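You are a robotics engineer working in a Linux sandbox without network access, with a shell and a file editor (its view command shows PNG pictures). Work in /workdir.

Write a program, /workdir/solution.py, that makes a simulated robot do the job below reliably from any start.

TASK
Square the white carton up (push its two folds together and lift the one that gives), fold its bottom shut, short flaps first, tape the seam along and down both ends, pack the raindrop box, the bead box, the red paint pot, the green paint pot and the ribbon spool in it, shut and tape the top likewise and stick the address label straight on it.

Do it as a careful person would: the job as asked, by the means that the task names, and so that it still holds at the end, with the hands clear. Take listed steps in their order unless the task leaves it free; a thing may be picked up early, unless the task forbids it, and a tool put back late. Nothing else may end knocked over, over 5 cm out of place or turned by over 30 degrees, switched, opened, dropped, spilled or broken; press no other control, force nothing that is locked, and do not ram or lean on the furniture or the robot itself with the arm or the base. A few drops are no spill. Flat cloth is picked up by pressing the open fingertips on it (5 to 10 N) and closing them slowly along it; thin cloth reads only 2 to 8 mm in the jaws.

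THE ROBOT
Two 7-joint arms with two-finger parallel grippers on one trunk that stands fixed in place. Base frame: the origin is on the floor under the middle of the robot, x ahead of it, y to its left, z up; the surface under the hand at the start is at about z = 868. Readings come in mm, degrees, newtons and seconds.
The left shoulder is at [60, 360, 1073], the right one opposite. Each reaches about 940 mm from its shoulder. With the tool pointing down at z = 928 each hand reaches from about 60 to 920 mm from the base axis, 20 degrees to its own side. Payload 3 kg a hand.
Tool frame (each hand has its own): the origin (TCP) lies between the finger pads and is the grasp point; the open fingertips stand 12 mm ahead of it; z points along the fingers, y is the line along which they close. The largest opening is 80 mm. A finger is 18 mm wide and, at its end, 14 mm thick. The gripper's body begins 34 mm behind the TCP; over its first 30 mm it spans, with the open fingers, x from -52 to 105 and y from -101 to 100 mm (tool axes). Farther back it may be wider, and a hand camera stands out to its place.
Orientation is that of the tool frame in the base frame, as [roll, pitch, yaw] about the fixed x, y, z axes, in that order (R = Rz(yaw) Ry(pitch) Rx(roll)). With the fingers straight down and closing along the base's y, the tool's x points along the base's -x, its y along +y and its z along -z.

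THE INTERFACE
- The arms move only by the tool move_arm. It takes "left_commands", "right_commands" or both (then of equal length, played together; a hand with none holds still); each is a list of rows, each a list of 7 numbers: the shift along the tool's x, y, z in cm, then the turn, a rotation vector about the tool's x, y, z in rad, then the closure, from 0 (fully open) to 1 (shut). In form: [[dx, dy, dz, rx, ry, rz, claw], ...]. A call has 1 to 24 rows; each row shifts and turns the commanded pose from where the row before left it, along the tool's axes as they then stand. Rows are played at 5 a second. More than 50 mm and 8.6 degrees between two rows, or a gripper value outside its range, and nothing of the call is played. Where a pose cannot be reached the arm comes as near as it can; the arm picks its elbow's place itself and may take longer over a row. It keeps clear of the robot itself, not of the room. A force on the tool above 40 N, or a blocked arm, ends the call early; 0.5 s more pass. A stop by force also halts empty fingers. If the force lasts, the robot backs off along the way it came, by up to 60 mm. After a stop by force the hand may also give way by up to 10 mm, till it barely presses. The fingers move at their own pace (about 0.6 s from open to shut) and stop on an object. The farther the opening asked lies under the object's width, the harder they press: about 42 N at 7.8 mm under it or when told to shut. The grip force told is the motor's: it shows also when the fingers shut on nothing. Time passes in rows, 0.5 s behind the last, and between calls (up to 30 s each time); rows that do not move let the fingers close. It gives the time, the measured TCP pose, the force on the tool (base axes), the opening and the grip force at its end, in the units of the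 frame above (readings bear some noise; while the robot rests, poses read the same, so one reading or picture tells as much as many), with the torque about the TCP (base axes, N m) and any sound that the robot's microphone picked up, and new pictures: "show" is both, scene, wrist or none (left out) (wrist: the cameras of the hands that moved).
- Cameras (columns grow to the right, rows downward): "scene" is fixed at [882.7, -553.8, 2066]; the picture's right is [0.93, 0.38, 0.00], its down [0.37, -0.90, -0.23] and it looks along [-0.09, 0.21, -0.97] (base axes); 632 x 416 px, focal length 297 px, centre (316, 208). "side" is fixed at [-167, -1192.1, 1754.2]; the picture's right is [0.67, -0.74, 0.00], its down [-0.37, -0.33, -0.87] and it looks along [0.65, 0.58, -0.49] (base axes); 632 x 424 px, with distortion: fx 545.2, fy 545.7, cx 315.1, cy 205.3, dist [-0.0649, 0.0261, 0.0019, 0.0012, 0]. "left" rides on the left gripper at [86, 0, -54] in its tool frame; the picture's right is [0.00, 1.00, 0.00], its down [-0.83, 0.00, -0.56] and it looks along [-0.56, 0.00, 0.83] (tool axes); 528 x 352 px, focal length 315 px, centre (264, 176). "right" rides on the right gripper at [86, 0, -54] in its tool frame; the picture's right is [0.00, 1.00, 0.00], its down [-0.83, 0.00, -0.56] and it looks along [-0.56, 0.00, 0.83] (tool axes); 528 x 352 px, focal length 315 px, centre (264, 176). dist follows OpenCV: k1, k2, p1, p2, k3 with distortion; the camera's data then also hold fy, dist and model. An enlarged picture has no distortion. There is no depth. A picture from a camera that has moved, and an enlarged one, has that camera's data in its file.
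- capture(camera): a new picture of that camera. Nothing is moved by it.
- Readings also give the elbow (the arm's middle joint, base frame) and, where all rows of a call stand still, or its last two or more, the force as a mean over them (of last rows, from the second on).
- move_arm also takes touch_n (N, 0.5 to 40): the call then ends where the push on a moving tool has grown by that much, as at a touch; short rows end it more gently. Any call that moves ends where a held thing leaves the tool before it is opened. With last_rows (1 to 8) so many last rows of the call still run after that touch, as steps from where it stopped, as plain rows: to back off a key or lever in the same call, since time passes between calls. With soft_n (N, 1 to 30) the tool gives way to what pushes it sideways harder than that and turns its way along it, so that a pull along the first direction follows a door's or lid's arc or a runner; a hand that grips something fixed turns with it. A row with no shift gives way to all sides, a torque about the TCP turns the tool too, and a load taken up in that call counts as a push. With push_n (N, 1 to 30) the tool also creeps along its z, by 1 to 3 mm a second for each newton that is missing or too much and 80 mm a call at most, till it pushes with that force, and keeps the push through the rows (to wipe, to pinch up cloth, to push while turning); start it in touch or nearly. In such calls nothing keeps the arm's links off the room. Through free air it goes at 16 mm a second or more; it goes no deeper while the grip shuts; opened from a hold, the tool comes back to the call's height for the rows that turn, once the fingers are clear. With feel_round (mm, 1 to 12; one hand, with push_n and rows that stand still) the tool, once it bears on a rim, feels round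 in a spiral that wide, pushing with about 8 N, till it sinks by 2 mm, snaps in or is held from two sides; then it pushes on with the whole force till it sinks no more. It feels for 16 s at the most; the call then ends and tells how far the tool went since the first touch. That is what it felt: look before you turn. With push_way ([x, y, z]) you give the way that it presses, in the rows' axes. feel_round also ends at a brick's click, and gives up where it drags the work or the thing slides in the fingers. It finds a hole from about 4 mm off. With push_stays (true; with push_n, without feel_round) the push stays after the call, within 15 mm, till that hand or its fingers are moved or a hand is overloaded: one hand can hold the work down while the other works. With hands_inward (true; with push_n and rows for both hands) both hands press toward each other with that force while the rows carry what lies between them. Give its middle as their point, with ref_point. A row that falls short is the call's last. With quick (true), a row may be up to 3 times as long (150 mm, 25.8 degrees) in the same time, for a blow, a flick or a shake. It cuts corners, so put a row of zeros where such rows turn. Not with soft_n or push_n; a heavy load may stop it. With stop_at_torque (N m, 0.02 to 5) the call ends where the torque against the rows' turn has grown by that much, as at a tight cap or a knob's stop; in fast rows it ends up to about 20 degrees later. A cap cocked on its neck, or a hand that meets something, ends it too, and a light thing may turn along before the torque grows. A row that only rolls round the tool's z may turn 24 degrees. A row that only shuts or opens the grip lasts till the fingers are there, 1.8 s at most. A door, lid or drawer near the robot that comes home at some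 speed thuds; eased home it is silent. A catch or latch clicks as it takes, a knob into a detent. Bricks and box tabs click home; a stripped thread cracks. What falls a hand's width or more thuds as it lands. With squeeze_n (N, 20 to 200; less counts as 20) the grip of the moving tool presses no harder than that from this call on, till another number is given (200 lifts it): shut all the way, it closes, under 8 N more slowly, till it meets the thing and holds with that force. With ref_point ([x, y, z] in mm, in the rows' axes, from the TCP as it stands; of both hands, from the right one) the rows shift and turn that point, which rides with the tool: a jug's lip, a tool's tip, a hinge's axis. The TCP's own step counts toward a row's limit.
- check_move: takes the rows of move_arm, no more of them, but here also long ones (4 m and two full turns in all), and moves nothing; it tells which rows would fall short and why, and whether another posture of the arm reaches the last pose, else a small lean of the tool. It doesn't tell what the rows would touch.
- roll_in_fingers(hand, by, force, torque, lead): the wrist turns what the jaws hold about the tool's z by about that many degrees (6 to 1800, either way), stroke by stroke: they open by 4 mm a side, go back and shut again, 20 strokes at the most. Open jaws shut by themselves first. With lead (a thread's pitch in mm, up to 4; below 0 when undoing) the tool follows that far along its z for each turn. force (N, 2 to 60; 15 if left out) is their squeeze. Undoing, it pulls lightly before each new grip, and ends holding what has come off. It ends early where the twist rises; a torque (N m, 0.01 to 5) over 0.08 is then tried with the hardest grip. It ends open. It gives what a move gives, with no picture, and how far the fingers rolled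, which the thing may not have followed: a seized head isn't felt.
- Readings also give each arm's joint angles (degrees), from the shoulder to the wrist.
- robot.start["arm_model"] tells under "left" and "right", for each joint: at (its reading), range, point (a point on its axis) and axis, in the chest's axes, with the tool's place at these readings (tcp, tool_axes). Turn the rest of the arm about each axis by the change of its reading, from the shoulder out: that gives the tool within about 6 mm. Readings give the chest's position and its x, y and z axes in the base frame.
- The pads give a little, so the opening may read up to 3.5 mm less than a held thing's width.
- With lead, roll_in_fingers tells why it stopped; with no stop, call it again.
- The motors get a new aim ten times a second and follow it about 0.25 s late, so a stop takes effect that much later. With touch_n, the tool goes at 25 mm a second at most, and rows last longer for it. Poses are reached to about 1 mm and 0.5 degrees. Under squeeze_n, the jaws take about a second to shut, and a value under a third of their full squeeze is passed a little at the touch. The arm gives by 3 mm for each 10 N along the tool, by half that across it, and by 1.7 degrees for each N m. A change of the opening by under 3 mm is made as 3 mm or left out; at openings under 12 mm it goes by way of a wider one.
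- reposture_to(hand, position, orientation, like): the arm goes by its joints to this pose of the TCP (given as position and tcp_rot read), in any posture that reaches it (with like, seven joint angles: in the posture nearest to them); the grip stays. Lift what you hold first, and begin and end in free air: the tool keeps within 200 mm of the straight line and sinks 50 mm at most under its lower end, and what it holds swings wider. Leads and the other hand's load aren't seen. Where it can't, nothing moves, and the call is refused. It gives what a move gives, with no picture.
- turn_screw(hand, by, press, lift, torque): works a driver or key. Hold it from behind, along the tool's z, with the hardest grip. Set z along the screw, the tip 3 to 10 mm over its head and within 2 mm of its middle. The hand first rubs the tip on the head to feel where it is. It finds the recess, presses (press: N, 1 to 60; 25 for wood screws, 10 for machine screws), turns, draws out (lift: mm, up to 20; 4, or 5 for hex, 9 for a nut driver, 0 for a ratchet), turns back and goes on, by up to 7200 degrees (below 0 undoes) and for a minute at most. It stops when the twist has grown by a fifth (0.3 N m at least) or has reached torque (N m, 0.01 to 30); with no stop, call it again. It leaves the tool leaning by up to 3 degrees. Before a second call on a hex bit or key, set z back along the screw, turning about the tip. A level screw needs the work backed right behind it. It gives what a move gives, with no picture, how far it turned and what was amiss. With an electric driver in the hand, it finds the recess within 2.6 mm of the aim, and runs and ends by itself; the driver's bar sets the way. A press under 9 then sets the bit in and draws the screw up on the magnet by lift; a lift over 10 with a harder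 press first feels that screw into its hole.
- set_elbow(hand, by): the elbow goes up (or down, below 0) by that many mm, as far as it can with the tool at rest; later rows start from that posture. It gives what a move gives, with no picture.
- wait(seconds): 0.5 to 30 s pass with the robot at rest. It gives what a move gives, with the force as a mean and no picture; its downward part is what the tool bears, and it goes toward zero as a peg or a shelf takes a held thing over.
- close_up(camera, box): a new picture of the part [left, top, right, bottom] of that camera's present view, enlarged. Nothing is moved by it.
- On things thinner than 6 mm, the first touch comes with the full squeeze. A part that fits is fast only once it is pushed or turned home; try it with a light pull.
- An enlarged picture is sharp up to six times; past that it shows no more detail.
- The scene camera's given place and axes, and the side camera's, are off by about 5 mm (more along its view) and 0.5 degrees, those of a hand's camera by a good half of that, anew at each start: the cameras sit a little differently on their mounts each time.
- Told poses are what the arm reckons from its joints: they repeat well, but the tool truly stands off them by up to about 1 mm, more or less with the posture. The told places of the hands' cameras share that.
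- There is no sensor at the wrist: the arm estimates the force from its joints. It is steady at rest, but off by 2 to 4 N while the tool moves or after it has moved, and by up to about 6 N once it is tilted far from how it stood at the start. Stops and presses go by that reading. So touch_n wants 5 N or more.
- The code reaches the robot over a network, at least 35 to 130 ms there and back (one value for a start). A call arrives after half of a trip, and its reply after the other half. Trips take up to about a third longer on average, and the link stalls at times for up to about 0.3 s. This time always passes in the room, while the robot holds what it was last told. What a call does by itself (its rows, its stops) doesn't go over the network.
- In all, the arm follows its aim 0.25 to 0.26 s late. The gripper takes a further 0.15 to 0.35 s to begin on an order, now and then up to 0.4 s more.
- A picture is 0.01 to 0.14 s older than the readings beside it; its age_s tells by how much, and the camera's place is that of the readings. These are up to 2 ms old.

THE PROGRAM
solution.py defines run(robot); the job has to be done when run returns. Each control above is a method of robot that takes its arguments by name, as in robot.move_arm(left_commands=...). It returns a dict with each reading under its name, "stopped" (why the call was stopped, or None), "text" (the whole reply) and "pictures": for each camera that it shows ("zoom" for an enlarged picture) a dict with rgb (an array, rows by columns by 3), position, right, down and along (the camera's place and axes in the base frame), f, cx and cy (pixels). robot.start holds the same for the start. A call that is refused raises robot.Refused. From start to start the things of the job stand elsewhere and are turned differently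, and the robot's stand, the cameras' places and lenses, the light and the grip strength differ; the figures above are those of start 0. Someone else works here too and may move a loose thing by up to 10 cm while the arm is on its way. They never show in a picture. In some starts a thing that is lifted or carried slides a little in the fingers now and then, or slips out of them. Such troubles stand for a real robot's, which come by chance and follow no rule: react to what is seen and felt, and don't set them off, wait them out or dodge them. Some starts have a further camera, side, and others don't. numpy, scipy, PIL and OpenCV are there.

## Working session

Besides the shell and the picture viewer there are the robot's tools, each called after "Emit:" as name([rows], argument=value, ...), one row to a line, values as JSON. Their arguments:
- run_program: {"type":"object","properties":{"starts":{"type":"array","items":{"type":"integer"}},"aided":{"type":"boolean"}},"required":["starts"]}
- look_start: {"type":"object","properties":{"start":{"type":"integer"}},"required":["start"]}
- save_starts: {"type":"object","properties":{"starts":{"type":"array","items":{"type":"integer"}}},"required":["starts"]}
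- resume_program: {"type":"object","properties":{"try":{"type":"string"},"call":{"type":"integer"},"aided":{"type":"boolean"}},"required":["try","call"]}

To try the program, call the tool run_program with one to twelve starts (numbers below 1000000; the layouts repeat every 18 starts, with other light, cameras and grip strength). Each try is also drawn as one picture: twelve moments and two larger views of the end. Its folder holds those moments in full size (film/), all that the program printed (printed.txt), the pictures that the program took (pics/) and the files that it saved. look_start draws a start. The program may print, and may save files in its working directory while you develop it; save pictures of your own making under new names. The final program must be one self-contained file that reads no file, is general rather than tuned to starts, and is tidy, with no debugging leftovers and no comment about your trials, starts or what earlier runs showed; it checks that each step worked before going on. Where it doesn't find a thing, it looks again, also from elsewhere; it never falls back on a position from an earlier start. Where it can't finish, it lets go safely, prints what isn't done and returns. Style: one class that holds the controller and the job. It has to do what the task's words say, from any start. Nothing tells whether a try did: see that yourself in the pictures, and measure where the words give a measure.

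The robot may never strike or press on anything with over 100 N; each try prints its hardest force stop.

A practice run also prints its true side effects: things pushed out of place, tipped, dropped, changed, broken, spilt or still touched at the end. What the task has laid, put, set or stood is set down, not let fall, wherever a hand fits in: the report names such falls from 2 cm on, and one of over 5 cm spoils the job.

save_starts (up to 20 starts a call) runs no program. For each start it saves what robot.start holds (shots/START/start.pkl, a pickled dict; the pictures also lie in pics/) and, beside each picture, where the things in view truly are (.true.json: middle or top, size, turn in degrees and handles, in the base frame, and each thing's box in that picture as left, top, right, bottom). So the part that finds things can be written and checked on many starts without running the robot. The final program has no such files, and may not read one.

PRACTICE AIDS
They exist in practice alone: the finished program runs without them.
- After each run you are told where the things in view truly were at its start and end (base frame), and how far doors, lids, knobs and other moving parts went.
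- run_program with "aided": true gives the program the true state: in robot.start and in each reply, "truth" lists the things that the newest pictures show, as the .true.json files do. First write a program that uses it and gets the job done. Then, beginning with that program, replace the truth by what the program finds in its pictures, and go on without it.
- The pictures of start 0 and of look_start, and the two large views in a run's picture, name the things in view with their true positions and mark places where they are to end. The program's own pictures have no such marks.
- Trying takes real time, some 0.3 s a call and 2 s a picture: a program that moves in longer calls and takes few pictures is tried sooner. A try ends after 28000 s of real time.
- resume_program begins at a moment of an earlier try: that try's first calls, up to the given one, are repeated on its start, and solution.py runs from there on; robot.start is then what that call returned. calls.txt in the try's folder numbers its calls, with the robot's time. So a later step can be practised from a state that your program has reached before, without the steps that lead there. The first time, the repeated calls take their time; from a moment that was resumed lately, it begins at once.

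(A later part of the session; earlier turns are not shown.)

View /workdir/pics/sa.png

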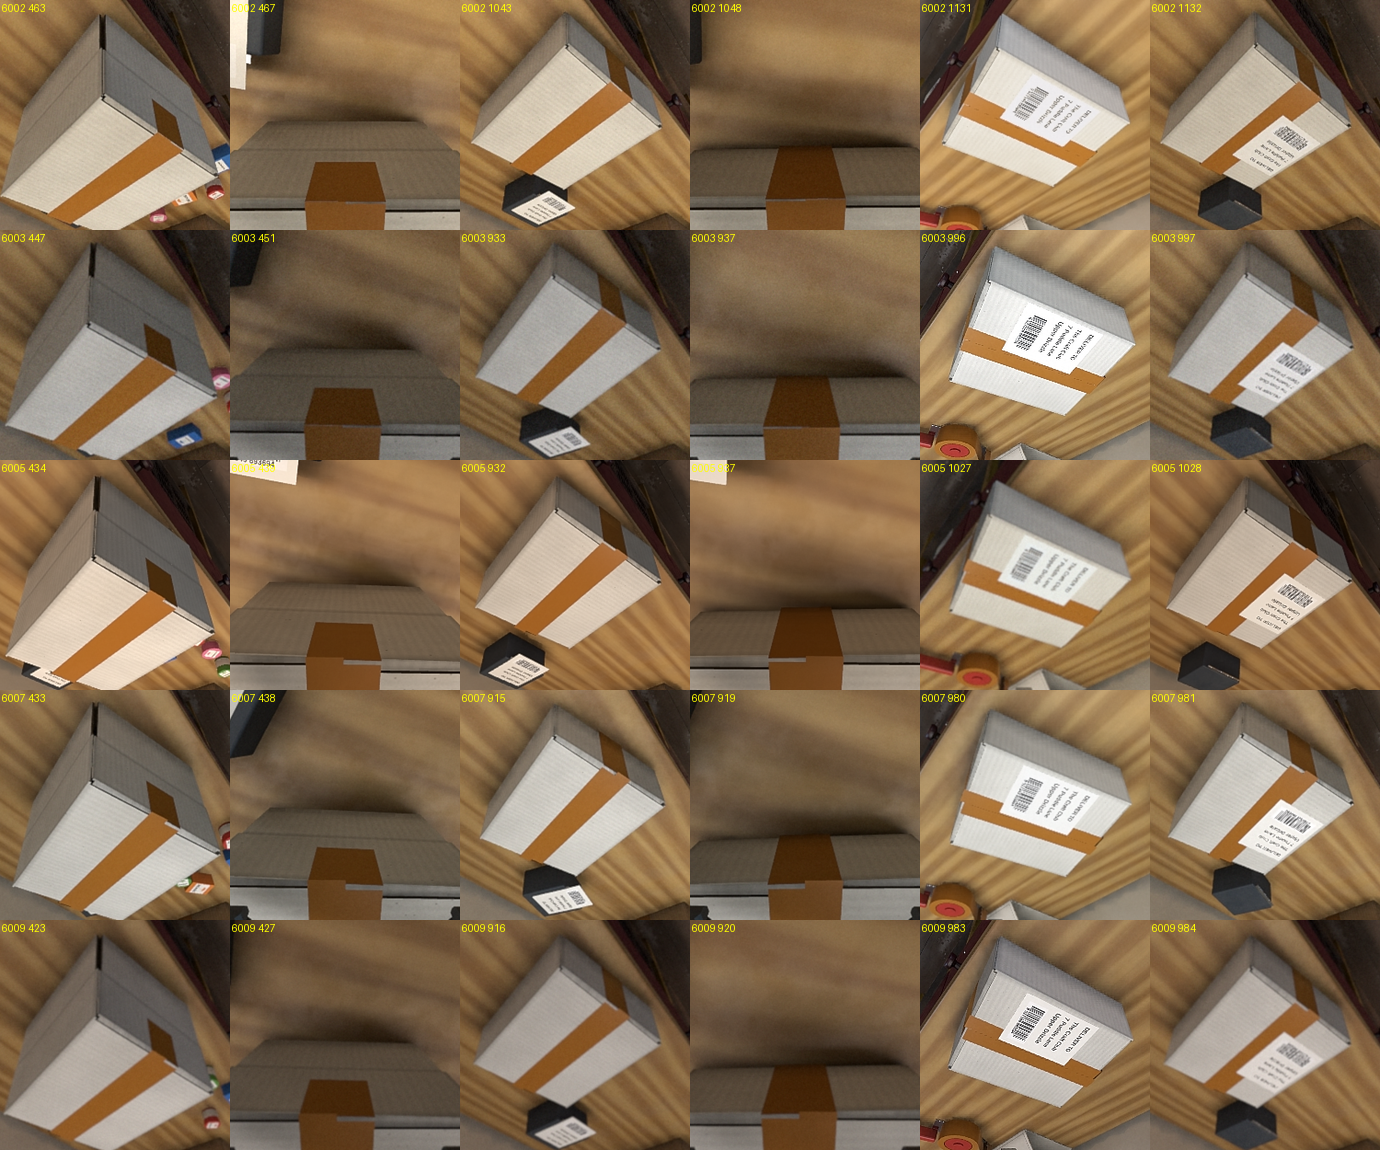

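View /workdir/pics/sb.png

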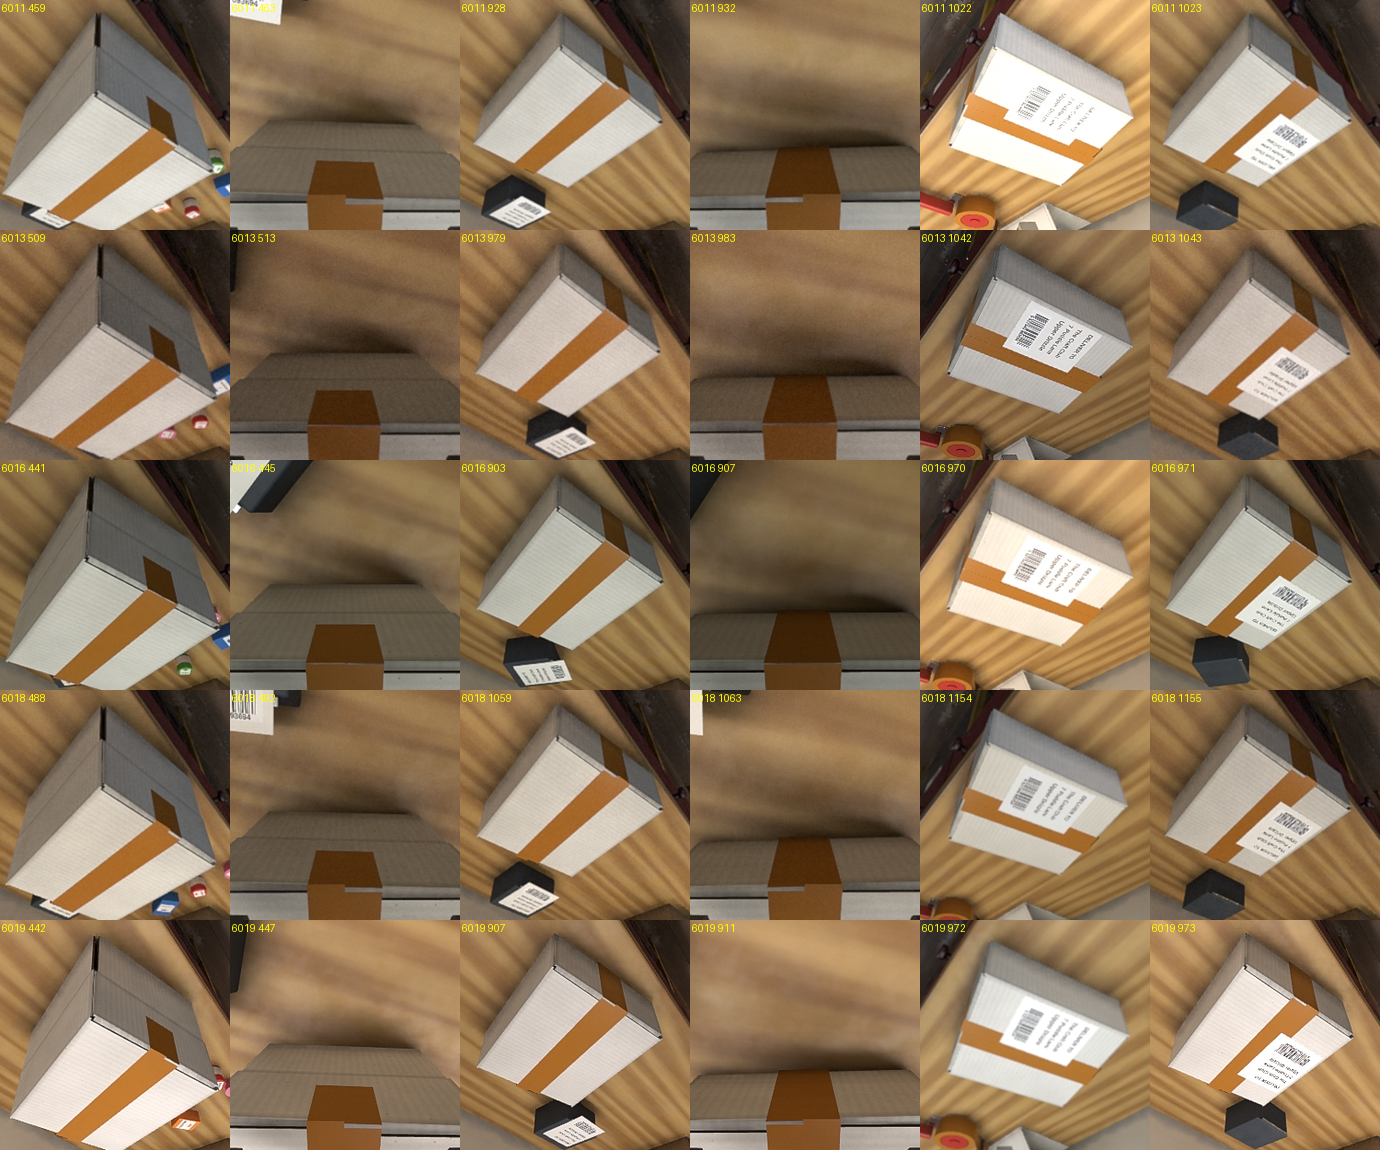

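View /workdir/pics/sc.png

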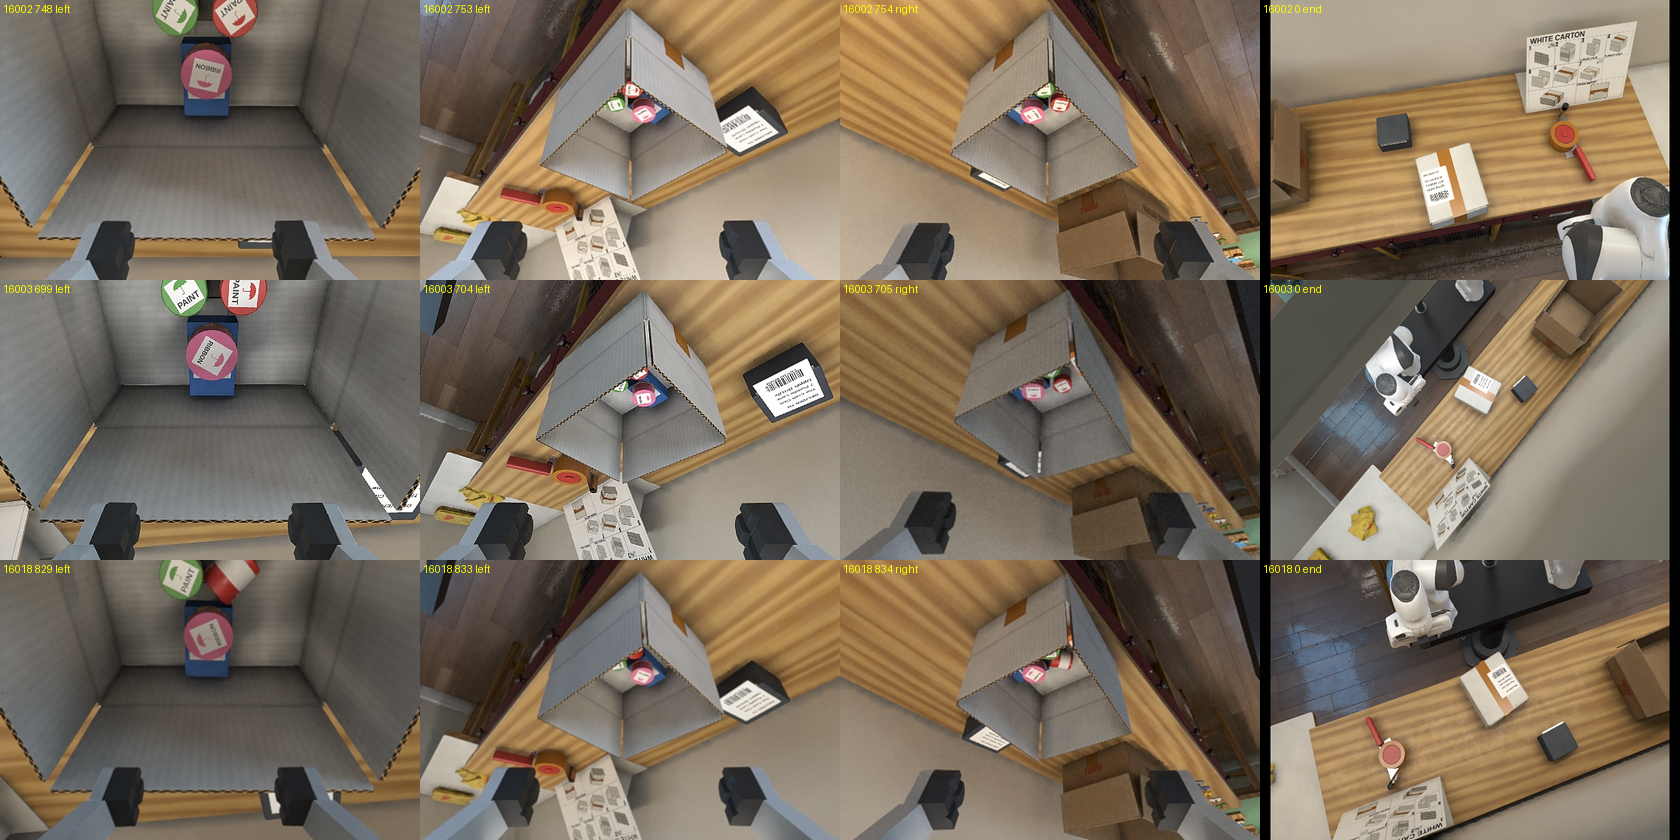

